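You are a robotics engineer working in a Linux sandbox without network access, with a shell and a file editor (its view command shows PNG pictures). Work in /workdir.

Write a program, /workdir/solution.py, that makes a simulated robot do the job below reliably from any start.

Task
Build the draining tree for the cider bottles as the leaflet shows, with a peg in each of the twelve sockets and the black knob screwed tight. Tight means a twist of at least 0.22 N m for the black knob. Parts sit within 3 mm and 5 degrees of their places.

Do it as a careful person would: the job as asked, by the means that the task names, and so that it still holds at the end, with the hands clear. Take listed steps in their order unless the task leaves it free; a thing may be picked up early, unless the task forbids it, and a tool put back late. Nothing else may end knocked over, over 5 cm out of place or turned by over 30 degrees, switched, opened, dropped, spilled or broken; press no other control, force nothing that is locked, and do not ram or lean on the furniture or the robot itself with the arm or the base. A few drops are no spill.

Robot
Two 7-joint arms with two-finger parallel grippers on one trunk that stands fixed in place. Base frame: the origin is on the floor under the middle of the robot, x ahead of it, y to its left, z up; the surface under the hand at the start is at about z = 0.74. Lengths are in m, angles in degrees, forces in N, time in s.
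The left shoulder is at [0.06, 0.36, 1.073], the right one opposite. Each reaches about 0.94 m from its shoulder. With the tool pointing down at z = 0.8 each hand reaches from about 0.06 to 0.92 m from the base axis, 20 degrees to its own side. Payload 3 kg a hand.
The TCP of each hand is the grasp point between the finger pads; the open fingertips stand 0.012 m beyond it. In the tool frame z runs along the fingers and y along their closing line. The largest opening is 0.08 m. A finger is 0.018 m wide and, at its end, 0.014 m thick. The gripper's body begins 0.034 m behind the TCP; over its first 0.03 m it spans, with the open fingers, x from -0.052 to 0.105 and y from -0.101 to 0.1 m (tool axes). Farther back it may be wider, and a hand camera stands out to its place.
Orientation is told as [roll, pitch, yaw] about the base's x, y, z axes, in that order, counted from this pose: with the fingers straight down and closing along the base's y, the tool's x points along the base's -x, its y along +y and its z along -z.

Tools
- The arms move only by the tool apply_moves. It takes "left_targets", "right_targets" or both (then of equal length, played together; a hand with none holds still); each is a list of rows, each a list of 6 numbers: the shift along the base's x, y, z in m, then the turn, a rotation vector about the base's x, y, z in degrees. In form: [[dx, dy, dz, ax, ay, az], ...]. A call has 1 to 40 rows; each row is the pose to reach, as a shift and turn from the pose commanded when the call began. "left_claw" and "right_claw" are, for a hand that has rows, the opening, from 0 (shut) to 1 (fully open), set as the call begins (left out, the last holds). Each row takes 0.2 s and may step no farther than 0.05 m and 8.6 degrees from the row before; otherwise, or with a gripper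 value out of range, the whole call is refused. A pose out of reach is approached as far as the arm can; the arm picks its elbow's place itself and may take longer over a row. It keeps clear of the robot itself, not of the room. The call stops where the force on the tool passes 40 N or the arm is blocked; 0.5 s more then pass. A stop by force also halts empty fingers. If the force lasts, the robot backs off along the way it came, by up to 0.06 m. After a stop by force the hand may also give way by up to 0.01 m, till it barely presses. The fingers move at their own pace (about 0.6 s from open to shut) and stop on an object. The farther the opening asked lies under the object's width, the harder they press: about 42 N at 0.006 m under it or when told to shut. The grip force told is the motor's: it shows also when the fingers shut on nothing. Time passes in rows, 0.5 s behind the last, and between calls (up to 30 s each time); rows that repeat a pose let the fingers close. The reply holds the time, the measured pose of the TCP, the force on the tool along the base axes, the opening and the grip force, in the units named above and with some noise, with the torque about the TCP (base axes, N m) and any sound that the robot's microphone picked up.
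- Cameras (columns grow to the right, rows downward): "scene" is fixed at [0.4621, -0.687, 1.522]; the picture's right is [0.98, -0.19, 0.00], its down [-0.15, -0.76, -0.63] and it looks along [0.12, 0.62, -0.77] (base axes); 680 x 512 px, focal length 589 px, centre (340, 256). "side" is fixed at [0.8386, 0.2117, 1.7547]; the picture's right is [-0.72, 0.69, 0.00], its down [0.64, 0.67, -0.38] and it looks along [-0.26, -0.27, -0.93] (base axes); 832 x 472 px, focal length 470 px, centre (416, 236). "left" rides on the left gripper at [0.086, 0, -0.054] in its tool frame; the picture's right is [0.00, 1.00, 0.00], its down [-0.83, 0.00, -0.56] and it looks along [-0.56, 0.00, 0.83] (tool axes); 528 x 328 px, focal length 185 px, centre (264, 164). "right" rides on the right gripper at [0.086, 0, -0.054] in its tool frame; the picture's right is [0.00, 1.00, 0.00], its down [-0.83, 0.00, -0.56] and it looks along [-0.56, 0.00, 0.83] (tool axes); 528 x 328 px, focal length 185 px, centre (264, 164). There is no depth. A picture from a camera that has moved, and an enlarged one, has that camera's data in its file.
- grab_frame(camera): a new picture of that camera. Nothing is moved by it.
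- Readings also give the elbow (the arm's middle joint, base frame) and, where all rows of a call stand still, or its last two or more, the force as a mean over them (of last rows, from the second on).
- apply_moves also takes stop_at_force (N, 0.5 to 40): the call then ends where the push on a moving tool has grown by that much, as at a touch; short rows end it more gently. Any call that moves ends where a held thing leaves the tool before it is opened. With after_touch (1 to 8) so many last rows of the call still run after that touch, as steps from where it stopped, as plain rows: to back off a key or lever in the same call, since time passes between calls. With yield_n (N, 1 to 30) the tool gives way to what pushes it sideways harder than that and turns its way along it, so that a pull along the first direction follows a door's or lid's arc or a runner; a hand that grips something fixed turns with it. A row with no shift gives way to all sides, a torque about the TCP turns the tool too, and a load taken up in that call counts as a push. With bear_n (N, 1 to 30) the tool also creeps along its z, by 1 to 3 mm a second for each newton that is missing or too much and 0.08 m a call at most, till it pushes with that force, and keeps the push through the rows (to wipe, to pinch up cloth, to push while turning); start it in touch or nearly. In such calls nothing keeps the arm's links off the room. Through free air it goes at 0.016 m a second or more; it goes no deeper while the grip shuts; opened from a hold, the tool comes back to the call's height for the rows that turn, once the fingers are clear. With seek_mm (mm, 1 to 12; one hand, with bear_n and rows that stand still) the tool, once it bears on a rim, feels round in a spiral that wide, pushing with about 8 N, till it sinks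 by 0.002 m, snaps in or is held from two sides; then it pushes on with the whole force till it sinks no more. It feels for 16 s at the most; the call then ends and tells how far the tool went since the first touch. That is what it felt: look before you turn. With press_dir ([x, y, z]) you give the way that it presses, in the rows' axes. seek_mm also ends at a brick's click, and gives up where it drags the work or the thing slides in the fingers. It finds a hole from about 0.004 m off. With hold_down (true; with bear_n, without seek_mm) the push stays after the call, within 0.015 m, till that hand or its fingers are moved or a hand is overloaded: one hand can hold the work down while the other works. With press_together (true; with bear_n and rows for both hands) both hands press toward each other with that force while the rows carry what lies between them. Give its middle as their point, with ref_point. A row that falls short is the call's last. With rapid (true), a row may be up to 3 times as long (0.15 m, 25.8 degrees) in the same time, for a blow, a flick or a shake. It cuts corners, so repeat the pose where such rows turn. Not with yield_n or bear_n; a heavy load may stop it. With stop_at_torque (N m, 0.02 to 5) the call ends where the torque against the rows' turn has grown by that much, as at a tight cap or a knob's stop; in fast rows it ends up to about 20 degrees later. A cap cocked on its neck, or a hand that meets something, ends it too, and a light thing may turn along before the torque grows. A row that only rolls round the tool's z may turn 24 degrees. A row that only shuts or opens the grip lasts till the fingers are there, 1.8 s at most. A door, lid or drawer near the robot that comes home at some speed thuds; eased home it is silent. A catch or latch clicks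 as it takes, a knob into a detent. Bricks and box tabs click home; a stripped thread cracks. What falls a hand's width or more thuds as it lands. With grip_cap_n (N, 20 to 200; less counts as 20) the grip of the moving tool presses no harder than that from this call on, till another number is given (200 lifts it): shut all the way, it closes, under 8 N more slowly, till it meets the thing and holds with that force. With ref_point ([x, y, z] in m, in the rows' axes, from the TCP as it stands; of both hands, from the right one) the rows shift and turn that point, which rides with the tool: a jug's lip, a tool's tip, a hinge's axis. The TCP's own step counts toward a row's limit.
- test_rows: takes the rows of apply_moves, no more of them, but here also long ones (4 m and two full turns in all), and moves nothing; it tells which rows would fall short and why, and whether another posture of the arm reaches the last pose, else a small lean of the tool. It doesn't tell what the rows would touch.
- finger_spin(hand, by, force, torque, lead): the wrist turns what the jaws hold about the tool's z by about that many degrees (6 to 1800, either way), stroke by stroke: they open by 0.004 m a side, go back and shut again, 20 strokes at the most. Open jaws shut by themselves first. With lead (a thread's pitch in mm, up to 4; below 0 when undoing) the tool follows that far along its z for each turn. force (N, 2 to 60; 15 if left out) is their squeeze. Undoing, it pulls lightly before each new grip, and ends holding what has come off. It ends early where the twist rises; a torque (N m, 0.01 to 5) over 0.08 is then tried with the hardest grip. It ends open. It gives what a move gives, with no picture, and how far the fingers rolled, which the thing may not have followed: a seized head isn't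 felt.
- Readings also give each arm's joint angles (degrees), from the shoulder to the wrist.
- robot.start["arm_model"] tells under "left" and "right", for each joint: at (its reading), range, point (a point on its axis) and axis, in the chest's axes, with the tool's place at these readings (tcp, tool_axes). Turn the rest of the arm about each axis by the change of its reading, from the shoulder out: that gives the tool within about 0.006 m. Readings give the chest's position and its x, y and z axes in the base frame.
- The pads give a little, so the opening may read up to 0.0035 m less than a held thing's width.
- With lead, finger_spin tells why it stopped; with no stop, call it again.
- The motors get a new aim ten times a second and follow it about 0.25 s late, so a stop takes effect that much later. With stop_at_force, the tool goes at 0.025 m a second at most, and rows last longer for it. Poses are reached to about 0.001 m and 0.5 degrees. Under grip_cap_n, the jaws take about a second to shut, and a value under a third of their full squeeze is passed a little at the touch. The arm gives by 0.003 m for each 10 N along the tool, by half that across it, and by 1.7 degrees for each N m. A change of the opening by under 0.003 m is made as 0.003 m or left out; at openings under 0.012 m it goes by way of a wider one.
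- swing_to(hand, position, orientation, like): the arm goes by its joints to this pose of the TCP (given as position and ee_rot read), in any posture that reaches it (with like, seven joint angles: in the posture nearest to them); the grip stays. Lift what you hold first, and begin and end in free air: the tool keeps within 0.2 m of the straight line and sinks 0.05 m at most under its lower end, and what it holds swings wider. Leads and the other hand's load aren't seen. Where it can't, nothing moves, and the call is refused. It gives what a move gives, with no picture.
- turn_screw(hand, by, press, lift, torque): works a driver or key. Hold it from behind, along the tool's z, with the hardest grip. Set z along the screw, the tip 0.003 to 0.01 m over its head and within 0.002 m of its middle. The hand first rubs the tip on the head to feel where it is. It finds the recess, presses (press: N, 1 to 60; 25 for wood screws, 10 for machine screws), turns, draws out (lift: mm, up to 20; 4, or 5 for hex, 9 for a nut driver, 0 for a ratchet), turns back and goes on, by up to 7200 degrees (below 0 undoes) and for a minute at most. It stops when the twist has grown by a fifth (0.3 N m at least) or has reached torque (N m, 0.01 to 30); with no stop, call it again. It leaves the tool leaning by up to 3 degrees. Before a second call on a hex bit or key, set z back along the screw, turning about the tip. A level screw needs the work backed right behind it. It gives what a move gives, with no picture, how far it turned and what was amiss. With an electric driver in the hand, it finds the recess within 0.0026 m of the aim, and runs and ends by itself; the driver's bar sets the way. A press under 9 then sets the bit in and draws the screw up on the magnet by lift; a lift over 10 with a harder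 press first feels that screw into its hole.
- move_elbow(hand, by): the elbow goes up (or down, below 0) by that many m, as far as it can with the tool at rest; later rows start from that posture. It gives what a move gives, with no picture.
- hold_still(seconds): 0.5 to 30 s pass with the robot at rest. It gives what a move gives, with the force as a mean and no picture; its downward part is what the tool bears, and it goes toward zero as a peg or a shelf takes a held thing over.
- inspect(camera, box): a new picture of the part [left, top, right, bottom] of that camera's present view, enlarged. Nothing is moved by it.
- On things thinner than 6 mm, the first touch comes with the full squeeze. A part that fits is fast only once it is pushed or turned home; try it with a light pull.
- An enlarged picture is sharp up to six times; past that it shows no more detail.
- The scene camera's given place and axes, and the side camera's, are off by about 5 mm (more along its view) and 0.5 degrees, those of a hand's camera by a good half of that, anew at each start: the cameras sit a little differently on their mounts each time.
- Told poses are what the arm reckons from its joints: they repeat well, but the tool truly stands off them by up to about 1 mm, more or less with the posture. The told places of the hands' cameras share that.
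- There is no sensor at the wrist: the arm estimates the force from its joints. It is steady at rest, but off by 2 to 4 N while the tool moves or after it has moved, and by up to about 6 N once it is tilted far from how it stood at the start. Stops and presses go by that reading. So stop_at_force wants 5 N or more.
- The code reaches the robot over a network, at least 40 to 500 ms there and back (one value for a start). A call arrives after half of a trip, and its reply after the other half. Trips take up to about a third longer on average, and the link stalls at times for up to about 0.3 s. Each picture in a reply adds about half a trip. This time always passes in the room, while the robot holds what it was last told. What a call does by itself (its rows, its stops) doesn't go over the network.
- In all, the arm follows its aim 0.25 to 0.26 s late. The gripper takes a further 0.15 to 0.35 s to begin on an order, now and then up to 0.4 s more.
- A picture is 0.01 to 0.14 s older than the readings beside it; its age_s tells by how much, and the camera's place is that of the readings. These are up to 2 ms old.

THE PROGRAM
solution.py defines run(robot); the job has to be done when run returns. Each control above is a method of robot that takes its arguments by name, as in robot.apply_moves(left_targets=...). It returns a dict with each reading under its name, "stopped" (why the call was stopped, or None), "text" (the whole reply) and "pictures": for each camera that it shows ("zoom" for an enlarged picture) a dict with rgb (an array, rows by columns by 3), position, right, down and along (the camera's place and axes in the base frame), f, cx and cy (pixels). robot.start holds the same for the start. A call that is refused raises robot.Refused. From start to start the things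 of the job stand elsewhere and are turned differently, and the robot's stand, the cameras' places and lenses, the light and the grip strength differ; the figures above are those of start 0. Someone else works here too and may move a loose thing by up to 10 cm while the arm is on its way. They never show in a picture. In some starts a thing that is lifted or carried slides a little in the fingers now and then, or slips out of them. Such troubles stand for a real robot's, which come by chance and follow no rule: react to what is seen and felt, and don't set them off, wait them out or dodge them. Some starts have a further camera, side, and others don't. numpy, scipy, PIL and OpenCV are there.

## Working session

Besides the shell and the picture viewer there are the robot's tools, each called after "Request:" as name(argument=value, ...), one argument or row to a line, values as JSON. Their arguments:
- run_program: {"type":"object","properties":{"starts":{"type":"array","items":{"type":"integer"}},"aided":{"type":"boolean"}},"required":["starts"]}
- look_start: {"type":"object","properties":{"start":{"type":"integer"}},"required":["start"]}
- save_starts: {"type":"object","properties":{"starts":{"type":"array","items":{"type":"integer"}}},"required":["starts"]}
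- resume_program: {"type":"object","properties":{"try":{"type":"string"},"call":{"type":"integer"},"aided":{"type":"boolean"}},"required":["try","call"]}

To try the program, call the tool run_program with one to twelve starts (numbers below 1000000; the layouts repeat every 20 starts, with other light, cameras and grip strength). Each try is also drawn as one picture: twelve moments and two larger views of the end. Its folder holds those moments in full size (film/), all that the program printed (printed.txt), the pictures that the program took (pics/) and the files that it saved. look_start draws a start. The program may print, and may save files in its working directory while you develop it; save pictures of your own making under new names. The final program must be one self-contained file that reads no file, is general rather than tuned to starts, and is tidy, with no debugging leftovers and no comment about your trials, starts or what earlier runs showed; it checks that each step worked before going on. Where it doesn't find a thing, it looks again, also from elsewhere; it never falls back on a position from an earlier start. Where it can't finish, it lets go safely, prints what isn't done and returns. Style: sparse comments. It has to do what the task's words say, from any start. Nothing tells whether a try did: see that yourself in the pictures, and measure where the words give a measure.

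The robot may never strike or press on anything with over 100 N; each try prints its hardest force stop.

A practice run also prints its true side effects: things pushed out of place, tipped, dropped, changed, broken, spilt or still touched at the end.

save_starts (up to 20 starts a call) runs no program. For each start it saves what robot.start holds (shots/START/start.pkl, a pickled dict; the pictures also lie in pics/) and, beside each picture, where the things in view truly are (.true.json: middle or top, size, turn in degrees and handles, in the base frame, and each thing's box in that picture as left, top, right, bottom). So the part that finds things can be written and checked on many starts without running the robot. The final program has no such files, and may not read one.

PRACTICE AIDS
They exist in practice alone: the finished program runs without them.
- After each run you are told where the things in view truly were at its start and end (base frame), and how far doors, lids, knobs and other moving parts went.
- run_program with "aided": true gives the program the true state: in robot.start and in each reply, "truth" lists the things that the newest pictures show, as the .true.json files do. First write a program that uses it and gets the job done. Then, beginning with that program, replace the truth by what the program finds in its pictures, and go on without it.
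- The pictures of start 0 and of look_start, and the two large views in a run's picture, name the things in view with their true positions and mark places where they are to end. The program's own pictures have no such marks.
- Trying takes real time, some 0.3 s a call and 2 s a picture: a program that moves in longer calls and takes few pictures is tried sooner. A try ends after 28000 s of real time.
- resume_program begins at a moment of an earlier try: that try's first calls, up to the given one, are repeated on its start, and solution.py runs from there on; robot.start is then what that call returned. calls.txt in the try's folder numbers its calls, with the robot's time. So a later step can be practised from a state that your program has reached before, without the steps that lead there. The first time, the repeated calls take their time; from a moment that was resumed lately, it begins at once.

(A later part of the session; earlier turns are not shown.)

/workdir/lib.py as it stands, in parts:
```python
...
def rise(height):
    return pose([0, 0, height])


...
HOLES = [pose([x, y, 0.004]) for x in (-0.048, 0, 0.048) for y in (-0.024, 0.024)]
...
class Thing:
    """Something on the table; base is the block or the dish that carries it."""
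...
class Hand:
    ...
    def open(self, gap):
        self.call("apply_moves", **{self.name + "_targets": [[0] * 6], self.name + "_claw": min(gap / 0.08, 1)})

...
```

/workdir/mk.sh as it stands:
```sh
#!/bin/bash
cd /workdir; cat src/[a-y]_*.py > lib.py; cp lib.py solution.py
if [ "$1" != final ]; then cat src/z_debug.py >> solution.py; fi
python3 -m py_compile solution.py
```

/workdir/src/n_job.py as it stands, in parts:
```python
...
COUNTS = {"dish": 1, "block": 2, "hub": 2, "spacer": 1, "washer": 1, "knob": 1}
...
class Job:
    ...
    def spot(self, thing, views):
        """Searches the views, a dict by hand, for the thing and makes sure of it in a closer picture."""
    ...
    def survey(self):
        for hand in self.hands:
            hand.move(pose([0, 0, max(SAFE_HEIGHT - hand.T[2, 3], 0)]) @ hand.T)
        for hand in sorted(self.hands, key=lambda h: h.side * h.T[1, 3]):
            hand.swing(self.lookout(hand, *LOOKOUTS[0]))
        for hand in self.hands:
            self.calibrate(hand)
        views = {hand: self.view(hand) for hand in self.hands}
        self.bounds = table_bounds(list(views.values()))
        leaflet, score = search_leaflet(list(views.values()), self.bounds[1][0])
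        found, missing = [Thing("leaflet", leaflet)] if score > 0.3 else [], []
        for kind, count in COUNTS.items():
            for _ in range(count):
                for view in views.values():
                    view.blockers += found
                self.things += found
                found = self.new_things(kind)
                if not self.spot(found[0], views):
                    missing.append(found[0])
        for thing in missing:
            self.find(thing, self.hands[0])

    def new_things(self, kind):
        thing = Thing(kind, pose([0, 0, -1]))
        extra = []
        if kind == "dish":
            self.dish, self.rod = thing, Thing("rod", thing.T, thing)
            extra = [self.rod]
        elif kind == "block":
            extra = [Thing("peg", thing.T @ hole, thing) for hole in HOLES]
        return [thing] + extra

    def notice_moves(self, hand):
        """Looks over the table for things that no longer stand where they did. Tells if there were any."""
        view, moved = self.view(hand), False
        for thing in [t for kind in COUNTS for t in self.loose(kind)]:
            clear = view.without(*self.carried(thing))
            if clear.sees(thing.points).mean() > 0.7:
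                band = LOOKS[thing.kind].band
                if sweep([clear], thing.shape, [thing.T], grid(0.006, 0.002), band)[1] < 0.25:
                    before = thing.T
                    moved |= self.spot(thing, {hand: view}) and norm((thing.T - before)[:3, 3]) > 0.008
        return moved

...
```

```bash
cd /workdir && python3 - <<'E'
s=open('src/n_job.py').read()
old=s[s.index('        found, missing = [Thing("leaflet"'):s.index('        for thing in missing:')]
new='''        if score > 0.3:
            self.things.append(Thing("leaflet", leaflet))
        missing = []
        for kind, count in COUNTS.items():
            for _ in range(count):
                thing = self.add_thing(kind)
                for view in views.values():
                    view.blockers[1:] = self.things
                if not self.spot(thing, views):
                    missing.append(thing)
'''
s=s.replace(old,new)
old=s[s.index('    def new_things'):s.index('    def notice_moves')]
new='''    def add_thing(self, kind):
        """A thing whose place isn't known yet, with all that it carries."""
        thing = Thing(kind, rise(-1))
        self.things.append(thing)
        if kind == "dish":
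            self.dish, self.rod = thing, Thing("rod", thing.T, thing)
            self.things.append(self.rod)
        elif kind == "block":
            self.things += [Thing("peg", thing.T @ hole, thing) for hole in HOLES]
        return thing

'''
s=s.replace(old,new)
open('src/n_job.py','w').write(s)
E
./mk.sh; export OMP_NUM_THREADS=1 OPENBLAS_NUM_THREADS=1; (time python3 mock.py 0) > /tmp/m0.txt 2>&1 & python3 mock.py 1; wait; cat /tmp/m0.txt; grep -v 'fit#' mk/0/log.txt | cut -c1-200 | head -90
```

```text
[463|304] feed: TROUBLE the peg doesn't go in
[463|304] CRASH feed:1175 < insert:1185 < install:1206 < add_pegs:1226 < build:1236 < run:1242 < run:1300 Trouble("the peg doesn't go in")
CRASH
1  hub spacer hub washer knob pegs [6, 2] stagger -0.1 t=463 [463|304] real 53 cpu 53
0  hub spacer hub washer knob pegs [6, 6] stagger 0.0 t=484 [484|317] real 59 cpu 59

real	0m59.459s
user	0m57.143s
sys	0m1.541s
[8|20] survey (array([ 0.4, -0.6]), array([1.1, 0.7])) leaflet[854.  12.] dish[601.3 -20.4] rod[601.3 -20.4] block[ 494.7 -251.9] block[601.1 236.2] hub[749.3 196.4] hub[ 783.6 -366.6] spacer[410.4 37
[8|20] plan hub right cost 5.13 lean 55 at[ 783.6 -366.6  740. ] q[ -18.   54.    7.   70.   49.   78. -123.] cpu 1.5
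[18|28]   grip gap 0.024999999999999998
[22|32] bring last 0 q[  12.   24.    6.   96.   52.   81. -120.] gap 0.024999999999999998 cpu 0.7
[28|35]   right apply_moves force  p[603.9 -23.6 827.7] gap 0.024999999999999998
[28|35] feed left -0.1 F[0, 0, 0] cpu 0.6
[31|37] plan peg right cost 0.93 lean 15 at[ 513.5 -302.2  744. ] q[   3.    5.    1.  141.   22.   41. -127.] cpu 1.2
[36|44]   grip gap 0.009000000000000001
[41|47] bring last 0 q[ 22.  60.   2.  50.  17.  89. -22.] gap 0.009000000000000001 cpu 0.6
[43|50]   right apply_moves force  p[671.2 -20.2 851.6] gap 0.009000000000000001
[43|50] feed left -0.1 F[0, 0, 0] cpu 0.1
[45|52] plan peg left cost 0.69 lean 0 at[578.3 243.7 744. ] q[ 13.  13.   0. 131.  -0.  36.  25.] cpu 0.7
[55|61]   grip gap 0.009000000000000001
[60|66] bring last 0 q[18. 36.  0. 94. 38. 64. 11.] gap 0.009000000000000001 cpu 0.6
[62|69]   left apply_moves force  p[636.1  40.1 851.8] gap 0.009000000000000001
[62|69] feed left -0.1 F[0, 0, 0] cpu 0.1
[64|71] plan peg right cost 0.78 lean 0 at[ 519.3 -254.3  744. ] q[ 13.   5.   0. 143.  -0.  32. -41.] cpu 0.7
[73|80]   grip gap 0.009000000000000001
[77|84] bring last 0 q[14. 34.  1. 97. 37. 64. -6.] gap 0.009000000000000001 cpu 0.6
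[80|87]   right apply_moves force  p[636.3 -80.3 851.8] gap 0.009000000000000001
[80|87] feed left -0.1 F[0, 0, 0] cpu 0.1
[82|89] plan peg right cost 0.40 lean 0 at[609.8 182.9 744. ] q[45. 54. -0. 62.  0. 64.  2.] cpu 0.8
[89|98]   grip gap 0.009000000000000001
[92|101] bring last 0 q[ 49.  37.  -0.  93. -36.  68. -22.] gap 0.009000000000000001 cpu 0.6
[94|104]   right apply_moves force  p[567.1  40.2 851.9] gap 0.009000000000000001
[94|104] feed left -3.1 F[0, 0, 0] cpu 0.1
[96|106] plan peg right cost 0.75 lean 0 at[564.2 197.7 744. ] q[48. 48.  0. 72. -0. 60.  6.] cpu 0.8
[102|114]   grip gap 0.009000000000000001
[110|119] bring last 0 q[ 24.  13.   6. 134.  84.  16.  85.] gap 0.009000000000000001 cpu 1.1
[113|122]   right apply_moves force  p[567.6 -79.6 851.6] gap 0.009000000000000001
[113|122] feed left -2.0 F[0, 0, 0] cpu 0.1
[115|124] plan peg left cost 1.01 lean 0 at[594.  288.9 744. ] q[  7.  14.   0. 130.  -0.  36. -10.] cpu 1.0
[124|133]   grip gap 0.009000000000000001
[130|138] bring last 0 q[ 41.  17.  -0. 129. -74.  23. -27.] gap 0.009000000000000001 cpu 0.7
[133|141]   left apply_moves force  p[532.8 -19.7 851.9] gap 0.009000000000000001
[133|141] feed left -0.1 F[0, 0, 0] cpu 0.1
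[134|143] plan spacer left cost 3.95 lean 15 at[410.4 373.  740. ] q[  -3.   -6.   -0.  155.    4.   46. -171.] cpu 1.5
[143|151]   grip gap 0.024999999999999998
[148|155] bring last 66 q[  27.   24.    5.   91.   14.   69. -109.] gap 0.024999999999999998 cpu 0.6
[152|158] feed left -0.0 F[0, 0, 0] cpu 0.2
[154|160] plan hub left cost 1.86 lean 0 at[749.3 196.4 740. ] q[  13.   40.    0.   88.   -0.   53. -111.] cpu 1.0
[159|167]   grip gap 0.024999999999999998
[163|171] bring last 4 q[ 32.  21.   4.  93.  -2.  66. -99.] gap 0.024999999999999998 cpu 0.6
[167|174] feed left -0.0 F[0, 0, 0] cpu 0.2
[169|176] plan washer right cost 2.48 lean 15 at[ 435.4 -370.3  740. ] q[  -4.   -5.   -1.  154.   19.   41. -140.] cpu 0.9
[181|185]   grip gap 0.033
[186|189] bring last 0 q[ 24.  19.   4. 102.  16.  60. -99.] gap 0.033 cpu 0.6
[188|192]   right apply_moves force  p[601.9 -20.2 962.2] gap 0.033
[188|192] feed left -0.3 F[0, 0, 0] cpu 0.1
[190|194] plan knob right cost 0.13 lean 0 at[ 661.4 -396.4  740. ] q[ -4.  23.   1. 116.  -0.  41. -78.] cpu 0.2
[195|201]   grip gap 0.038
[200|205] bring last 0 q[ 30.  18.   2. 102.  -1.  60. -57.] gap 0.038 cpu 0.6
[202|208]   right apply_moves force  p[601.8 -20.  986.4] gap 0.038
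[202|208] feed left -0.6 F[0, 0, 0] cpu 0.0
[384|211]   right finger_spin the twist at the wrist rose to the torque asked for  p[601.8 -20.  986.4] gap 0.055999999999999994
[385|213] plan peg right cost 0.43 lean 0 at[ 524.1 -206.6  744. ] q[ 18.   8.   1. 140.  -0.  33. -36.] cpu 0.4
[392|221]   grip gap 0.009000000000000001
[397|225] bring last 0 q[ 17.  50.  -0.  52.  26. 102.  32.] gap 0.009000000000000001 cpu 0.6
[399|228]   right apply_moves force  p[661.6 -54.7 963. ] gap 0.009000000000000001
[399|228] feed left -0.1 F[0, 0, 0] cpu 0.1
[401|230] plan peg right cost 1.22 lean 30 at[624.6 228.6 744. ] q[ 48.  51.  -0.  75. -32.  33.  60.] cpu 1.2
[410|239]   grip gap 0.009000000000000001
[413|242] bring last 0 q[33. 45.  1. 59. -8. 82. 18.] gap 0.009000000000000001 cpu 0.6
[415|245]   right apply_moves force  p[661.9  14.6 962.8] gap 0.009000000000000001
[415|245] feed left -0.1 F[0, 0, 0] cpu 0.1
[417|247] plan peg right cost 0.79 lean 0 at[ 476.2 -201.5  744. ] q[ 19.   2.   2. 148.  -0.  30.  -3.] cpu 0.6
[424|255]   grip gap 0.009000000000000001
[429|259] bring last 0 q[ 17.   9.   0. 121.  46.  49.   1.] gap 0.009000000000000001 cpu 0.6
[431|262]   right apply_moves force  p[601.5 -89.4 962.7] gap 0.009000000000000001
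[431|262] feed left -0.1 F[0, 0, 0] cpu 0.1
[433|264] plan peg left cost 1.16 lean 0 at[639.6 274.2 744. ] q[  8.  21.   0. 120.  -0.  40. -10.] cpu 1.1
[441|272]   grip gap 0.009000000000000001
[444|275] bring last 0 q[ 21.  11.   0. 119.  47.  47.  19.] gap 0.009000000000000001 cpu 0.6
[446|278]   left apply_moves force  p[601.6  49.5 962.8] gap 0.009000000000000001
[446|278] feed left 1.8 F[0, 0, 0] cpu 0.1
[448|280] plan peg left cost 0.90 lean 0 at[ 471.2 -249.3  744. ] q[54. 45.  2. 79. -2. 57. 21.] cpu 0.6
[456|289]   grip gap 0.009000000000000001
[459|292] bring last 0 q[ 46.  16.   5. 111. -45.  57.  33.] gap 0.009000000000000001 cpu 0.6
[461|295]   left apply_moves force  p[541.7 -54.4 962.3] gap 0.009000000000000001
[461|295] feed left -3.1 F[0, 0, 0] cpu 0.1
[463|297] plan peg left cost 0.82 lean 0 at[ 466.2 -296.6  744. ] q[58. 54. -0. 63.  0. 64. 67.] cpu 0.4
[470|305]   grip gap 0.009000000000000001
[475|309] bring last 0 q[ 27.  -0.   5. 143. -29.   3. -14.] gap 0.009000000000000001 cpu 0.7
[478|312]   left apply_moves force  p[541.7  15.  962.2] gap 0.009000000000000001
[478|312] feed left -3.1 F[0, 0, 0] cpu 0.1
[484|317] real 59 cpu 59
```

```bash
cd /workdir && export OMP_NUM_THREADS=1 OPENBLAS_NUM_THREADS=1; tail -22 mk/1/log.txt | cut -c1-190; nohup python3 mock.py 2 3 4 5 6 7 8 9 > /tmp/mall.txt 2>&1 &
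```

```text
[443|267]   grip gap 0.009000000000000001
[449|272]   fit#51 measure_hold peg share 0.81 d[0.2 0.  0. ] r[-0.   0.1 -0. ] at[501.8 105.2 939.9]
[449|272]   fit#52 settle hub share 0.95 d[ 0.1  0.1 -0.2] r[ 0.  -0.   0.1] at[502.   51.9 880.8]
[449|272] bring last 0 q[ 17.  -8.   0. 141.  49.  47.  -3.] gap 0.009000000000000001 cpu 0.6
[451|275]   left apply_moves force  p[502.2 121.3 962.5] gap 0.009000000000000001
[452|277]   left apply_moves force  p[501.9 122.5 962. ] gap 0.009000000000000001
[453|279]   left apply_moves force  p[501.  121.8 962.7] gap 0.009000000000000001
[454|281]   left apply_moves force  p[501.3 121.  963.5] gap 0.009000000000000001
[455|283]   left apply_moves force  p[502.6 120.2 963.1] gap 0.009000000000000001
[455|285]   left apply_moves force  p[503.5 121.1 962.8] gap 0.009000000000000001
[456|287]   left apply_moves force  p[503.1 122.3 962.3] gap 0.009000000000000001
[457|289]   left apply_moves force  p[501.6 123.7 961.5] gap 0.009000000000000001
[458|291]   left apply_moves force  p[500.  122.3 961.5] gap 0.009000000000000001
[459|293]   left apply_moves force  p[499.8 120.8 962.9] gap 0.009000000000000001
[460|295]   left apply_moves force  p[500.3 121.9 965.9] gap 0.009000000000000001
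[460|297]   left apply_moves force  p[502.1 123.  968.7] gap 0.009000000000000001
[461|299]   left apply_moves force  p[503.7 125.2 970.9] gap 0.009000000000000001
[462|301]   left apply_moves force  p[504.  127.6 972.9] gap 0.009000000000000001
[463|303]   left apply_moves force  p[503.7 131.2 974. ] gap 0.009000000000000001
[463|304] feed: TROUBLE the peg doesn't go in
[463|304] CRASH feed:1175 < insert:1185 < install:1206 < add_pegs:1226 < build:1236 < run:1242 < run:1300 Trouble("the peg doesn't go in")
[463|304] real 53 cpu 53
```

Request:
run_program(
  starts=[0],
  aided=true,
)

```text
start 0: the program ran to its end; ended at 632 s after 333 calls; force stops 0; side effects: bt peg10 is still touched; picture: runs/015_start0/film.png
truly, at the start (base frame, m): enamel drip dish middle [0.602, -0.02, 0.856], turned -72.0 degrees; six-socket hub middle [0.75, 0.197, 0.773], turned 104.0 degrees; tree peg middle [0.598, 0.29, 0.799], turned -111.0 degrees; tree peg middle [0.581, 0.245, 0.799], turned -111.0 degrees; tree peg middle [0.564, 0.2, 0.799], turned -111.0 degrees; tree peg middle [0.643, 0.273, 0.799], turned -111.0 degrees; tree peg middle [0.626, 0.228, 0.799], turned -111.0 degrees; tree peg middle [0.608, 0.183, 0.799], turned -111.0 degrees; six-socket hub middle [0.782, -0.366, 0.773], turned 152.0 degrees; tree peg middle [0.477, -0.2, 0.799], turned -96.0 degrees; tree peg middle [0.472, -0.248, 0.799], turned -96.0 degrees; tree peg middle [0.466, -0.295, 0.799], turned -96.0 degrees; tree peg middle [0.525, -0.205, 0.799], turned -96.0 degrees; tree peg middle [0.519, -0.253, 0.799], turned -96.0 degrees; tree peg middle [0.514, -0.301, 0.799], turned -96.0 degrees; blue spacer middle [0.413, 0.372, 0.762], turned 160.0 degrees
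truly, at the end (base frame, m): enamel drip dish middle [0.602, -0.02, 0.856], turned -72.0 degrees; six-socket hub middle [0.602, -0.019, 0.914], turned 92.0 degrees; tree peg middle [0.55, -0.02, 0.824], turned 139.0 degrees; tree peg middle [0.628, 0.026, 0.824], turned -99.0 degrees; tree peg middle [0.575, 0.026, 0.824], turned -69.0 degrees; tree peg middle [0.643, 0.273, 0.799], turned -111.0 degrees; tree peg middle [0.646, 0.008, 0.935], turned -100.0 degrees; tree peg middle [0.577, -0.065, 0.824], turned 81.0 degrees; six-socket hub middle [0.602, -0.019, 0.803], turned -179.0 degrees; tree peg middle [0.477, -0.2, 0.857], turned -96.0 degrees; tree peg middle [0.604, -0.071, 0.935], turned -143.0 degrees; tree peg middle [0.467, -0.296, 0.799], turned -96.0 degrees; tree peg middle [0.648, -0.044, 0.935], turned -141.0 degrees; tree peg middle [0.63, -0.064, 0.824], turned -158.0 degrees; tree peg middle [0.655, -0.019, 0.824], turned -159.0 degrees; blue spacer middle [0.602, -0.019, 0.858], turned 116.0 degrees
CRASH
```

```bash
cd /workdir; cat /tmp/mall.txt; ls runs/015_start0 | head -20; grep -v 'fit#' runs/015_start0/log.txt | cut -c1-210
```

```text
[55|80] feed: TROUBLE the peg doesn't go in
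[55|80] CRASH feed:1175 < insert:1185 < install:1206 < add_pegs:1226 < build:1231 < run:1242 < run:1300 Trouble("the peg doesn't go in")
[476|325] feed: TROUBLE the peg doesn't go in
[476|325] CRASH feed:1175 < insert:1185 < install:1206 < add_pegs:1226 < build:1236 < run:1242 < run:1300 Trouble("the peg doesn't go in")
[475|312] bring: TROUBLE there is no free way for the arm
[475|312] CRASH travel:1062 < go:1053 < bring:1147 < insert:1179 < install:1206 < add_pegs:1226 < build:1236 < run:1242 < run:1300 Trouble('there is no free way for the arm')
CRASH
2  hub pegs [0] stagger -30.0 t=55 [55|80] real 22 cpu 23
3  hub spacer hub washer knob pegs [6, 6] stagger 0.4 t=483 [483|314] real 61 cpu 84
4  hub spacer hub washer knob pegs [6, 6] stagger -0.0 t=493 [493|324] real 62 cpu 146
5  hub spacer hub washer knob pegs [6, 6] stagger -0.1 t=495 [495|323] real 65 cpu 210
CRASH
6  hub spacer hub washer knob pegs [6, 4] stagger -0.4 t=476 [476|325] real 57 cpu 268
7  hub spacer hub washer knob pegs [6, 6] stagger -0.1 t=500 [500|333] real 52 cpu 319
8  hub spacer hub washer knob pegs [6, 6] stagger -0.0 t=496 [496|325] real 53 cpu 373
CRASH
9  hub spacer hub washer knob pegs [6, 5] stagger -0.1 t=475 [475|312] real 51 cpu 424
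calls.txt
film
film.png
fit001.jpg
fit002.jpg
fit003.jpg
fit004.jpg
fit005.jpg
fit006.jpg
fit007.jpg
fit008.jpg
fit009.jpg
fit010.jpg
fit011.jpg
fit012.jpg
fit013.jpg
fit014.jpg
fit015.jpg
fit016.jpg
fit017.jpg
[36|36] find knob cpu 0.9
[36|36] survey (array([ 0.4, -0.6]), array([1.1, 0.6])) leaflet[854.  16.] dish[601.2 -19. ] rod[601.2 -19. ] block[ 492.2 -250.5] block[604.5 235.8] hub[ 781.8 -366.9] hub[751.8 195.3] spacer[413.9 371.6] wash
[36|36] plan hub right cost 5.24 lean 55 at[ 781.8 -366.9  740. ] q[ -18.   55.    7.   69.   48.   80. -124.] cpu 1.4
[46|46] notice_moves MOVED cpu 2.4
[46|46] pick again cpu 2.4
[46|46] plan hub right cost 4.30 lean 55 at[ 781.8 -366.9  740. ] q[ -18.   55.    7.   69.   48.   80. -124.] cpu 2.6
[53|56] notice_moves MOVED cpu 2.3
[53|56] pick again cpu 2.3
[53|56] plan hub right cost 4.30 lean 55 at[ 781.8 -366.9  740. ] q[ -18.   55.    7.   69.   48.   80. -124.] cpu 1.5
[59|64] notice_moves MOVED cpu 2.6
[59|64] pick again cpu 2.7
[59|64] plan hub right cost 4.30 lean 55 at[ 781.8 -366.9  740. ] q[ -18.   55.    7.   69.   48.   80. -124.] cpu 1.4
[65|72] notice_moves MOVED cpu 1.6
[65|72] pick again cpu 1.6
[65|72] plan hub right cost 4.30 lean 55 at[ 781.8 -366.9  740. ] q[ -18.   55.    7.   69.   48.   80. -124.] cpu 1.4
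[78|83]   grip gap 0.0255
[83|87] bring last 0 q[  10.   24.    9.   96.   51.   80. -120.] gap 0.0255 cpu 0.3
[95|90]   right apply_moves stopped in row 19 (right hand): the force on the tool changed by as much as  p[604.  -23.7 827.7] gap 0.0255
[95|90] feed left 0.8 F[0.1, -1.9, 2.7] cpu 0.0
[98|92] plan peg right cost 0.94 lean 15 at[ 510.8 -300.8  744. ] q[   3.    5.    1.  142.   22.   40. -127.] cpu 1.6
[108|99]   grip gap 0.0091
[113|102] bring last 0 q[ 22.  59.   2.  50.  17.  89. -22.] gap 0.0091 cpu 0.5
[118|105] feed left 0.5 F[6.0, 0.0, 7.9] cpu 0.0
[120|107] plan peg left cost 0.69 lean 0 at[582.1 244.5 744. ] q[ 12.  14.   0. 130.  -0.  36.  21.] cpu 0.9
[137|116]   grip gap 0.0091
[143|121] bring last 0 q[17. 36.  1. 95. 38. 64. 12.] gap 0.0091 cpu 0.3
[148|124]   left apply_moves stopped in row 5 (left hand): the force on the tool changed by as much as w  p[635.2  40.2 852.4] gap 0.0091
[148|124] feed left 1.7 F[0.9, -0.9, 1.2] cpu 0.0
[150|126] plan peg right cost 0.78 lean 0 at[ 519.3 -253.   744. ] q[ 13.   5.   0. 143.  -0.  32. -41.] cpu 1.1
[164|135]   grip gap 0.0091
[169|138] bring last 0 q[14. 35.  1. 96. 36. 66.  8.] gap 0.0091 cpu 0.4
[173|141]   right apply_moves stopped in row 5 (right hand): the force on the tool changed by as much as   p[638.6 -77.9 851.9] gap 0.0091
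[173|141] feed left 0.4 F[0.7, -0.6, 3.3] cpu 0.0
[176|143] plan peg right cost 0.39 lean 0 at[564.8 200.3 744. ] q[48. 49.  0. 71. -0. 60.  9.] cpu 1.1
[185|151]   grip gap 0.0091
[188|154] bring last 0 q[ 49.  35.   0.  95. -37.  66. -22.] gap 0.0091 cpu 0.2
[192|157] feed left -2.6 F[-3.2, -0.5, 4.0] cpu 0.0
[195|159] plan peg right cost 0.75 lean 0 at[608.6 183.  744. ] q[ 44.  54.   1.  63.  -1.  64. -24.] cpu 0.8
[203|166]   grip gap 0.0091
[210|170] bring last 0 q[ 24.  13.   5. 134.  81.  18.  55.] gap 0.0091 cpu 0.5
[215|173]   right apply_moves stopped in row 5 (right hand): the force on the tool changed by as much as   p[570.6 -81.1 852.1] gap 0.0091
[215|173] feed left -1.2 F[0.2, -3.4, 0.5] cpu 0.0
[218|175] plan peg left cost 1.01 lean 0 at[598.2 289.9 744. ] q[  7.  15.   0. 129.  -0.  36. -14.] cpu 1.3
[232|184]   grip gap 0.0091
[238|189] bring last 0 q[ 42.  17.   0. 128. -72.  25. -11.] gap 0.0091 cpu 0.4
[242|192]   left apply_moves stopped in row 5 (left hand): the force on the tool changed by as much as w  p[534.  -22.4 852.1] gap 0.0091
[242|192] feed left 1.3 F[-1.2, -2.1, 1.1] cpu 0.0
[245|194] plan spacer right cost 4.02 lean 15 at[404.1 391.8 740. ] q[65. 57.  1. 61. -3. 47.  7.] cpu 1.2
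[260|201] notice_moves MOVED cpu 0.2
[260|201] pick again cpu 0.3
[260|201] plan spacer right cost 3.24 lean 15 at[412.7 372.2 740. ] q[64. 53.  1. 68. -3. 44.  6.] cpu 1.5
[268|208]   grip gap 0.025
[272|211] bring last 66 q[ 32.  11.   1. 114.  -8.  41.  23.] gap 0.025 cpu 0.4
[278|214] feed left 2.1 F[3.3, 2.2, 2.5] cpu 0.0
[281|216] plan hub left cost 2.62 lean 0 at[750.1 200.6 740. ] q[ 13.  40.  -0.  88.   0.  53. -94.] cpu 2.0
[300|226]   grip gap 0.0252
[303|230] bring last 4 q[ 32.  20.   4.  93.  -2.  66. -82.] gap 0.0252 cpu 0.4
[310|233] feed left 0.4 F[2.8, -2.3, -0.6] cpu 0.0
[313|235] plan washer right cost 2.48 lean 15 at[ 435.4 -371.1  740. ] q[  -4.   -5.   -1.  154.   19.   41. -140.] cpu 0.9
[328|244]   grip gap 0.0331
[333|248] bring last 0 q[ 24.  19.   5. 102.  15.  60. -99.] gap 0.0331 cpu 0.4
[338|251]   right apply_moves stopped in row 4 (right hand): the force on the tool changed by as much as   p[601.6 -18.7 962.5] gap 0.0331
[338|251] feed left -0.4 F[-0.6, -0.9, 2.6] cpu 0.0
[340|253] plan knob right cost 0.13 lean 0 at[ 667.5 -403.5  740. ] q[ -5.  24.   1. 114.  -0.  42. -79.] cpu 0.3
[350|260]   grip gap 0.0361
[355|264] bring last 0 q[ 30.  18.   3. 101.  -1.  60. -42.] gap 0.0361 cpu 0.4
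[359|267]   right apply_moves stopped in row 3 (right hand): the force on the tool changed by as much as   p[602.1 -18.5 986.8] gap 0.0361
[359|267] feed left 0.6 F[0.5, -3.0, 1.2] cpu 0.0
[427|268]   right finger_spin  ['fingers rolled: 1050.0', 'strokes: 7'] p[601.9 -19.3 983.3] gap 0.0554
[495|269]   right finger_spin  ['fingers rolled: 890.0', 'strokes: 6'] p[601.7 -20.  980.5] gap 0.0554
[543|270]   right finger_spin the twist at the wrist rose to the torque asked for ['fingers rolled: 234.0', 'strokes: 5'] p[601.8 -19.8 980.1] gap 0.0562
[547|272] plan peg right cost 0.43 lean 0 at[ 524.7 -205.6  744. ] q[ 19.   8.  -0. 139.   0.  33.  -5.] cpu 0.5
[558|281]   grip gap 0.0091
[564|285] bring last 0 q[ 15.  53.   4.  48.  23. 104.  47.] gap 0.0091 cpu 0.3
[568|288] feed left 0.6 F[4.6, -3.7, 8.5] cpu 0.0
[571|290] plan peg left cost 1.18 lean 0 at[626.2 227.4 744. ] q[ 13.  20.  -0. 120.   0.  39.  22.] cpu 1.0
[586|299]   grip gap 0.0091
[590|302] bring last 0 q[ 17.  52.   4.  50.  24. 100.  37.] gap 0.0091 cpu 0.2
[594|305] feed left -1.2 F[1.9, -1.1, 5.3] cpu 0.0
[597|307] plan peg right cost 0.92 lean 0 at[ 471.9 -248.   744. ] q[ 14.  -1.   1. 151.   0.  30.  -8.] cpu 0.6
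[612|316]   grip gap 0.0091
[616|319] bring last 0 q[ 15.  10.   2. 120.  45.  50.   0.] gap 0.0091 cpu 0.3
[620|322]   right apply_moves stopped in row 5 (right hand): the force on the tool changed by as much as   p[602.5 -88.6 963. ] gap 0.0091
[620|322] feed left 0.9 F[-0.1, -0.9, -0.5] cpu 0.0
[622|324] plan peg right cost 1.00 lean 0 at[ 477.  -200.6  744. ] q[ 19.   2.   2. 148.  -0.  30.  27.] cpu 0.8
[631|332]   grip gap 0.0091
[632|333] bring: TROUBLE there is no free way for the arm
[632|333] CRASH travel:1062 < go:1053 < bring:1147 < insert:1179 < install:1206 < add_pegs:1226 < build:1236 < run:1242 < run:1300 Trouble('there is no free way for the arm')
[632|333] real 671 cpu 55
```

View /workdir/runs/015_start0/film.png

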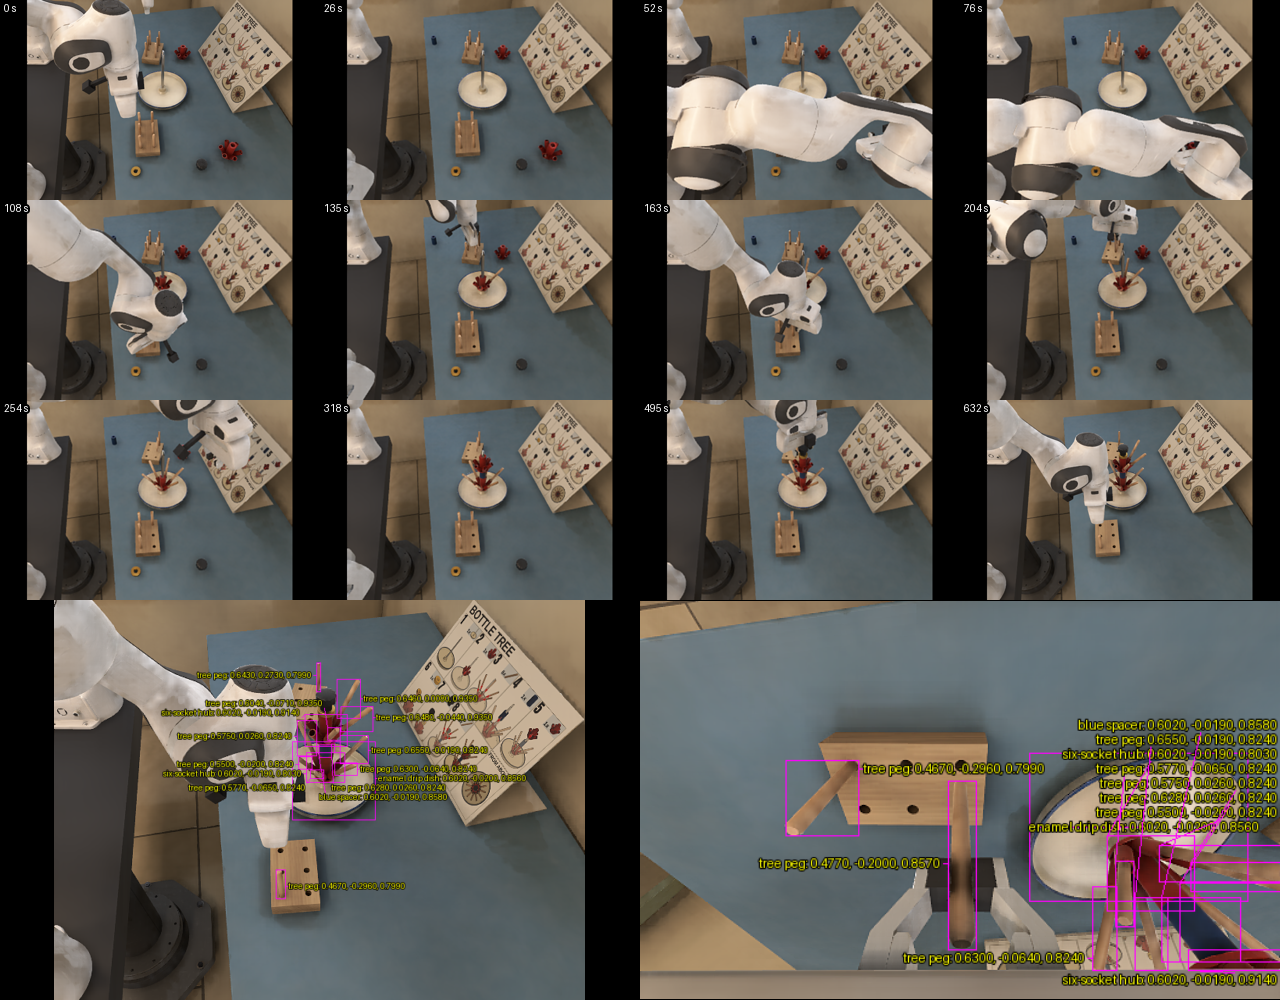

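```bash
cd /workdir && grep 'fit#' runs/015_start0/log.txt | cut -c1-170 | sed 's/  */ /g'; cat mont.py | head -20; ls runs/015_start0/pics | head -5
```

```text
[8|7] fit#1 mount_from_pads pads share 1.00 d[ 0.4 -0.5 -0.7] r[0.1 0.1 0.1] at[-0.9 -3.6 5.8]
[10|10] fit#2 mount_from_pads pads share 1.00 d[-0.4 0.3 -0.2] r[ 0. -0.1 -0.1] at[-0.1 0.5 5.2]
[10|13] fit#3 settle dish share 0.98 d[-0.6 1. -1.5] r[-0.4 0.1 -0. ] at[601.2 -19. 738.5] truth[-0.6 1.7 -1.5]
[10|14] fit#4 settle block share 0.62 d[-0.5 1.5 0.6] r[-0. -0. -0.3] at[ 492.2 -250.5 740.6]
[10|15] fit#5 settle block share 0.99 d[-0.6 0.3 1.6] r[-0. 0. 0.8] at[604.5 235.8 741.6]
[10|16] fit#6 settle hub share 0.86 d[-0.3 -0. -0.6] r[0.1 0. 1.6] at[ 781.8 -366.9 739.4] truth[-0.2 -0.9 -0.6] dyaw -0.4
[10|17] fit#7 settle hub share 0.89 d[-0.3 1.5 -0.1] r[-0. 0.1 -0.4] at[751.8 195.3 739.9] truth[ 1.8 -1.6 -0.1] dyaw -0.4
[10|18] fit#8 settle spacer share 0.91 d[ 0.1 -1.2 -0.3] r[-0. 0.1 0. ] at[413.9 371.6 739.7] truth[ 1. -0.3 0.2]
[10|19] fit#9 settle washer share 0.71 d[ 0.4 0.3 -0.2] r[-0. -0. -0.] at[ 435.4 -371.1 739.8]
[10|20] fit#10 settle knob share 0.33 d[ 0.7 -0.5 -0. ] r[ 0. 0. -0.] at[ 666.3 -400.5 740. ]
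[10|21] fit#11 settle knob share 0.43 d[ 1. 1.2 -0.1] r[ 0. -0. -0.] at[ 665.1 -403.3 739.9]
[10|22] fit#12 settle knob share 0.00 d[0. 0. 0.] r[0. 0. 0.] at[819.6 -62.6 740. ]
[22|26] fit#13 settle knob share 0.45 d[-0.3 -0.7 0.1] r[ 0. -0. -0.] at[ 665.7 -404.4 740.1]
[22|27] fit#14 settle knob share 0.00 d[0. 0. 0.] r[0. 0. 0.] at[761.6 169.3 740. ]
[29|31] fit#15 settle knob share 0.44 d[-0.3 2.1 -0.1] r[-0. -0. -0.] at[ 663.8 -397.3 739.9]
[29|32] fit#16 settle knob share 0.12 d[-0.5 -1. -0. ] r[0. 0. 0.] at[ 907.5 -215.7 740. ]
[36|36] fit#17 settle knob share 0.50 d[-0.4 2.4 -0.1] r[-0. -0. -0.] at[ 667.5 -403.5 739.9]
[46|41] fit#18 settle block share 0.13 d[0.1 0.1 0. ] r[0. 0. 0.4] at[600.5 189.7 740. ]
[46|42] fit#19 settle block share 0.17 d[ 0.1 -0.2 0. ] r[-0. -0. 2.1] at[605.8 139.6 740. ]
[46|43] fit#20 settle block share 0.14 d[ 0. 0.5 -0. ] r[-0. -0. 2.] at[ 929.3 -202.3 740. ]
[46|44] fit#21 settle hub share 0.37 d[-0.2 1.7 0.6] r[ 0. 0. -0.1] at[751. 166.6 740.6]
[46|45] fit#22 settle hub share 0.21 d[1.4 1.1 0.4] r[0. 0. 0.9] at[751. 158. 740.4]
[46|46] fit#23 settle spacer share 0.46 d[ 0.8 -0.9 -0. ] r[0. 0. 0.] at[398.9 403.6 740. ]
[53|50] fit#24 settle block share 0.14 d[ 0.2 -1.4 -0.1] r[ 0. 0. -0.3] at[602.2 198.2 739.9]
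[53|51] fit#25 settle block share 0.38 d[-0.1 1.1 -0.1] r[-0. 0. 0.8] at[607.7 125.9 739.9]
[53|52] fit#26 settle block share 0.26 d[-0.5 -1.9 0.1] r[ 0. -0. -0.] at[ 928. -208.9 740.1]
[53|53] fit#27 settle hub share 0.35 d[-0. 2. 0.6] r[ 0. 0.1 -1.4] at[751. 166.8 740.6]
[53|54] fit#28 settle hub share 0.32 d[0.1 1.6 0.9] r[-0. 0. 2.] at[751.1 162. 740.9]
[53|55] fit#29 settle spacer share 0.33 d[-0. -0.2 -0.1] r[-0. 0. -0.] at[464.6 260.4 739.9]
[53|56] fit#30 settle spacer share 0.49 d[ 0.4 -0.6 -0.2] r[-0. 0. 0.] at[402.7 394.9 739.8]
[59|60] fit#31 settle block share 0.13 d[ 0.4 -0.8 0.1] r[-0. -0. 0.1] at[601.6 198.5 740.1]
[59|61] fit#32 settle block share 0.14 d[0.1 0.2 0. ] r[-0. 0. -0.6] at[605.5 139.6 740. ]
[59|62] fit#33 settle block share 0.16 d[0.1 0.1 0.1] r[ 0. -0. 2.] at[ 918.5 -223.2 740.1]
[59|63] fit#34 settle hub share 0.83 d[-0.7 -0.6 -2.1] r[-0. 0. 2.7] at[750.1 200.6 737.9] truth[ 0.1 3.6 -2.1] dyaw -1.3
[59|64] fit#35 settle spacer share 0.71 d[ 0.4 -1.6 -1.2] r[ 0. 0. -0.] at[414.3 368.6 738.8] truth[ 1.4 -3.3 -0.7]
[65|68] fit#36 settle block share 0.13 d[ 0. -0.3 0. ] r[-0. 0. 0.1] at[600.9 189.7 740. ]
[65|69] fit#37 settle block share 0.07 d[0.1 0. 0.1] r[ 0. -0. 0.7] at[605.7 139.6 740.1]
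[65|70] fit#38 settle block share 0.15 d[-0.2 0.4 0.1] r[ 0. -0. 2.] at[ 931.8 -197.5 740.1]
[65|71] fit#39 settle spacer share 0.31 d[0.2 0.4 0.2] r[-0. 0. 0.] at[466.9 255.3 740.2]
[65|72] fit#40 settle spacer share 0.48 d[ 0.1 -0.2 -0.1] r[-0. 0. -0.] at[403.9 392.3 739.9]
[70|76] fit#41 settle block share 0.14 d[-0. 0.2 -0. ] r[-0. 0. 0.6] at[601.9 191. 740. ]
[70|77] fit#42 settle block share 0.13 d[-0. 0.5 0.1] r[ 0. -0. 1.4] at[602.4 139.5 740.1]
[70|78] fit#43 settle block share 0.28 d[ 0.3 -1.7 0. ] r[-0. -0. 0.] at[ 925.6 -213.2 740. ]
[70|79] fit#44 settle spacer share 0.48 d[ 0.3 -0.1 -0.1] r[-0. 0. -0.] at[404.1 391.8 739.9]
[74|81] fit#45 settle hub share 0.95 d[1. 1. 0.1] r[-0.1 0.1 0.3] at[ 782.1 -365.5 740.1] truth[0.1 0.5 0.1] dyaw -0.1
[83|87] fit#46 measure_hold hub share 0.73 d[-0.5 0.2 -0.5] r[-0. 0. 0.] at[600.9 -19.6 997.9] truth[-0.1 0.4 0.9] dyaw -0.0
[83|87] fit#47 measure_rod rod+dish share 0.79 d[ 0.8 -0.8 0.1] r[-0. 0. -0.] at[601.9 -19.9 740.1] truth[-0. 0.1 0.1]
[104|97] fit#48 settle block share 0.75 d[ 0.3 -1.8 0.1] r[-0. 0.1 0.1] at[ 495.5 -250.4 740.1]
[113|102] fit#49 measure_hold peg share 0.94 d[-0.2 0. 0.6] r[ 0. -0.2 -0. ] at[653.5 -18.8 825. ] truth[ 0.9 -0.1 0.2]
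[113|102] fit#50 settle hub share 0.91 d[ 0.6 1.1 -1.5] r[ 0. 0. -0.] at[601.4 -18.8 768.5] truth[-0.6 1.2 -1.5] dyaw -0.0
[133|114] fit#51 settle block share 0.81 d[-0. 1.5 1. ] r[ 0. -0.1 0. ] at[604.6 236.3 741. ]
[143|121] fit#52 measure_hold peg share 0.87 d[-0.2 -0. 1.2] r[ 0. -0.5 -0. ] at[627.4 25.9 825.2] truth[1.1 0.1 0.4]
[143|121] fit#53 settle hub share 0.88 d[-1.1 -0.3 -1.1] r[ 0. -0. 1.6] at[602.6 -21.4 768.9] truth[ 1.6 -2.4 -1.1] dyaw -0.4
[161|133] fit#54 settle block share 0.87 d[-0.3 -0.1 0.3] r[-0. 0.1 -0. ] at[ 495.6 -250.7 740.3]
[169|138] fit#55 measure_hold peg share 0.86 d[-0.3 -0. 0.9] r[ 0.1 -0.5 0. ] at[629.9 -65.4 824.1] truth[ 0. -0.3 0.3]
[169|138] fit#56 settle hub share 0.78 d[ 0.9 -0.1 -0.9] r[0. 0. 0.7] at[601.6 -19.1 769.1] truth[ 0.6 0.9 -0.9] dyaw 0.3
[181|149] fit#57 settle block share 0.86 d[-0.3 1. 0.1] r[0. 0.1 0.1] at[603.5 236.5 740.1]
[188|154] fit#58 measure_hold peg share 0.86 d[-0.8 0. -0.2] r[ 0.1 -0.9 0. ] at[575.4 24.1 821.4] truth[ 0.7 0.1 -3.1]
[188|154] fit#59 settle hub share 0.80 d[-0.5 -0.7 -1. ] r[ 0. 0. -0.2] at[602. -19.9 769. ] truth[ 1. -0.9 -1. ] dyaw 0.1
[199|164] fit#60 settle block share 0.95 d[-0.1 0.1 0.4] r[0.1 0.1 0.1] at[603.4 236.4 740.4]
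[210|170] fit#61 measure_hold peg share 0.59 d[-0.5 0.3 0.1] r[ 0. -0.7 -0. ] at[578.5 -65.4 822.9] truth[-0.4 -0.9 -1.9]
[210|170] fit#62 settle hub share 0.76 d[ 0.1 -0.3 -0.8] r[ 0. -0. 0.6] at[602.3 -20. 769.2] truth[ 0.3 0. -0.8] dyaw 0.6
[228|182] fit#63 settle block share 0.92 d[-0.6 0.8 1.5] r[ 0. 0.2 -0.3] at[603.9 236.2 741.5]
[238|189] fit#64 measure_hold peg share 0.76 d[-0.3 0.1 0.3] r[-0. -0.5 0. ] at[551.4 -23.6 825.4] truth[-0. -1.6 0.5]
[238|189] fit#65 settle hub share 0.79 d[ 0.4 -1.4 -0.9] r[ 0. 0. -1.2] at[603.7 -20.2 769.1] truth[ 1.7 -1.2 -0.9] dyaw -0.6
[260|201] fit#66 settle spacer share 0.99 d[ 0.4 1.5 -0.9] r[ 0.1 -0.1 -0. ] at[412.7 372.2 739.1] truth[-0.3 0.2 -0.4]
[265|206] fit#67 settle spacer share 1.00 d[ 1.2 0.5 -0.5] r[ 0.1 -0. -0. ] at[412.4 372.6 739.5] truth[-0.6 0.7 -0. ]
[272|211] fit#68 measure_hold spacer share 0.66 d[-0.5 0.2 0.1] r[-0. -0.2 0. ] at[602.8 -20. 997.7] truth[0.8 0. 0.2]
[272|211] fit#69 measure_rod rod+dish+hub share 0.74 d[-1. -0.2 -0.3] r[0. 0.1 0. ] at[600.6 -19.9 739.7] truth[-1.2 0. -0.3]
[296|224] fit#70 settle hub share 0.96 d[0.8 0.9 0.1] r[-0. 0.1 0.7] at[750.1 195.8 740.1] truth[ 0.1 -1.1 0.1] dyaw -0.5
[303|230] fit#71 measure_hold hub share 0.83 d[ 0.3 -0. -1.4] r[ 0.1 -0.4 -0.2] at[600.8 -20.2 998.2] truth[-0.2 -1.1 1.2] dyaw -0.4
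[303|230] fit#72 measure_rod rod+dish+hub+spacer share 0.55 d[ 0.4 -0.2 -0.1] r[ 0. 0.1 -0.1] at[600.9 -20. 739.9] truth[-0.9 -0.1 -0.1]
[324|242] fit#73 settle washer share 0.91 d[-0.2 0.7 -1.2] r[-0. 0. 0.] at[ 435.2 -369. 738.8]
[333|248] fit#74 measure_hold washer share 1.00 d[-0.4 -0. -0.6] r[ 0. 0.3 -0. ] at[601.2 -20.2 996.6]
[333|248] fit#75 measure_rod rod+dish+spacer+hub share 0.51 d[-0.2 1.8 -1. ] r[-0. -0.1 0.3] at[601.7 -18.6 739. ] truth[-0.6 1.5 -1. ]
[346|258] fit#76 settle knob share 0.63 d[ 0.7 1.1 -0.3] r[-0. -0. 0.] at[ 665.2 -396.4 739.7]
[355|264] fit#77 measure_hold knob share 0.60 d[ 1.3 -0. -1.3] r[-0. 0.3 0. ] at[601.1 -19.5 998.6]
[355|264] fit#78 measure_rod rod+dish+hub+washer share 0.52 d[ 0.9 -0.4 -1. ] r[-0. 0.1 0.3] at[601.8 -19. 739. ] truth[-0.1 1.1 -1. ]
[554|279] fit#79 settle block share 0.86 d[-0.1 -0.2 0.1] r[-0. 0. -0.3] at[ 495.8 -250.8 740.1]
[564|285] fit#80 measure_hold peg share 0.78 d[0.3 0.2 0.6] r[ 0.2 -0.6 0. ] at[647.2 -43.2 935.6] truth[ 0.7 0.1 -0.2]
[564|285] fit#81 settle hub share 0.53 d[-0.5 0.1 -0.4] r[0. 0. 0.5] at[601.6 -19. 880.6] truth[-0.4 0. -0.4] dyaw -0.1
[582|297] fit#82 settle block share 0.92 d[-0.2 1.1 1.4] r[-0. -0. 0.] at[604.3 236.4 741.4]
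[590|302] fit#83 measure_hold peg share 0.76 d[-0.1 0. 0.3] r[ 0.1 -0.1 0. ] at[643.6 7.3 934.6] truth[-1.4 0.2 -1.5]
[590|302] fit#84 settle hub share 0.58 d[-0.5 0.1 -0.3] r[ 0. 0. -0.4] at[602.6 -19.1 880.7] truth[ 0.6 -0.1 -0.3] dyaw -0.6
[608|314] fit#85 settle block share 0.89 d[-0.2 0.1 0.5] r[ 0.1 -0. 0.4] at[ 495.6 -250.9 740.5]
[616|319] fit#86 measure_hold peg share 0.87 d[-0. 0.4 -1.2] r[0.2 0.2 0. ] at[604.2 -69.7 936.3] truth[ 0.2 -0.2 0.4]
[616|319] fit#87 settle hub share 0.78 d[-0.5 0.9 -0.6] r[-0. 0. -0.7] at[601.7 -18.6 880.4] truth[-0.3 0.4 -0.6] dyaw -1.2
[628|330] fit#88 settle block share 0.92 d[-1.2 -0. 0.2] r[ 0.2 0.1 -0.1] at[ 495.5 -250.6 740.2]
import sys, cv2, numpy as np
def mont(files,out,cols=2,scale=1.0,label=True):
    ims=[cv2.imread(f) if isinstance(f,str) else f for f in files]
    if scale!=1: ims=[cv2.resize(i,None,fx=scale,fy=scale,interpolation=cv2.INTER_AREA if scale<1 else cv2.INTER_CUBIC) for i in ims]
    H=max(i.shape[0] for i in ims); W=max(i.shape[1] for i in ims)
    rows=(len(ims)+cols-1)//cols
    o=np.zeros((rows*H,cols*W,3),np.uint8)
    for k,i in enumerate(ims):
        y,x=(k//cols)*H,(k%cols)*W
        o[y:y+i.shape[0],x:x+i.shape[1]]=i
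        if label and isinstance(files[k],str): cv2.putText(o,files[k].split('/')[-1][:-4],(x+4,y+16),0,0.5,(0,255,255),1)
    cv2.imwrite(out,o)
if __name__=='__main__':
    mont(sys.argv[4:],sys.argv[1],int(sys.argv[2]),float(sys.argv[3]))
000_left.json
000_left.png
000_right.json
000_right.png
000_scene.json
```

```bash
cd /workdir && r=runs/015_start0; python3 mont.py /tmp/a.png 3 0.8 $r/fit010.jpg $r/fit011.jpg $r/fit076.jpg $r/fit004.jpg $r/fit018.jpg $r/fit023.jpg $r/fit053.jpg $r/fit075.jpg $r/fit077.jpg
```

```text
(no output)
```

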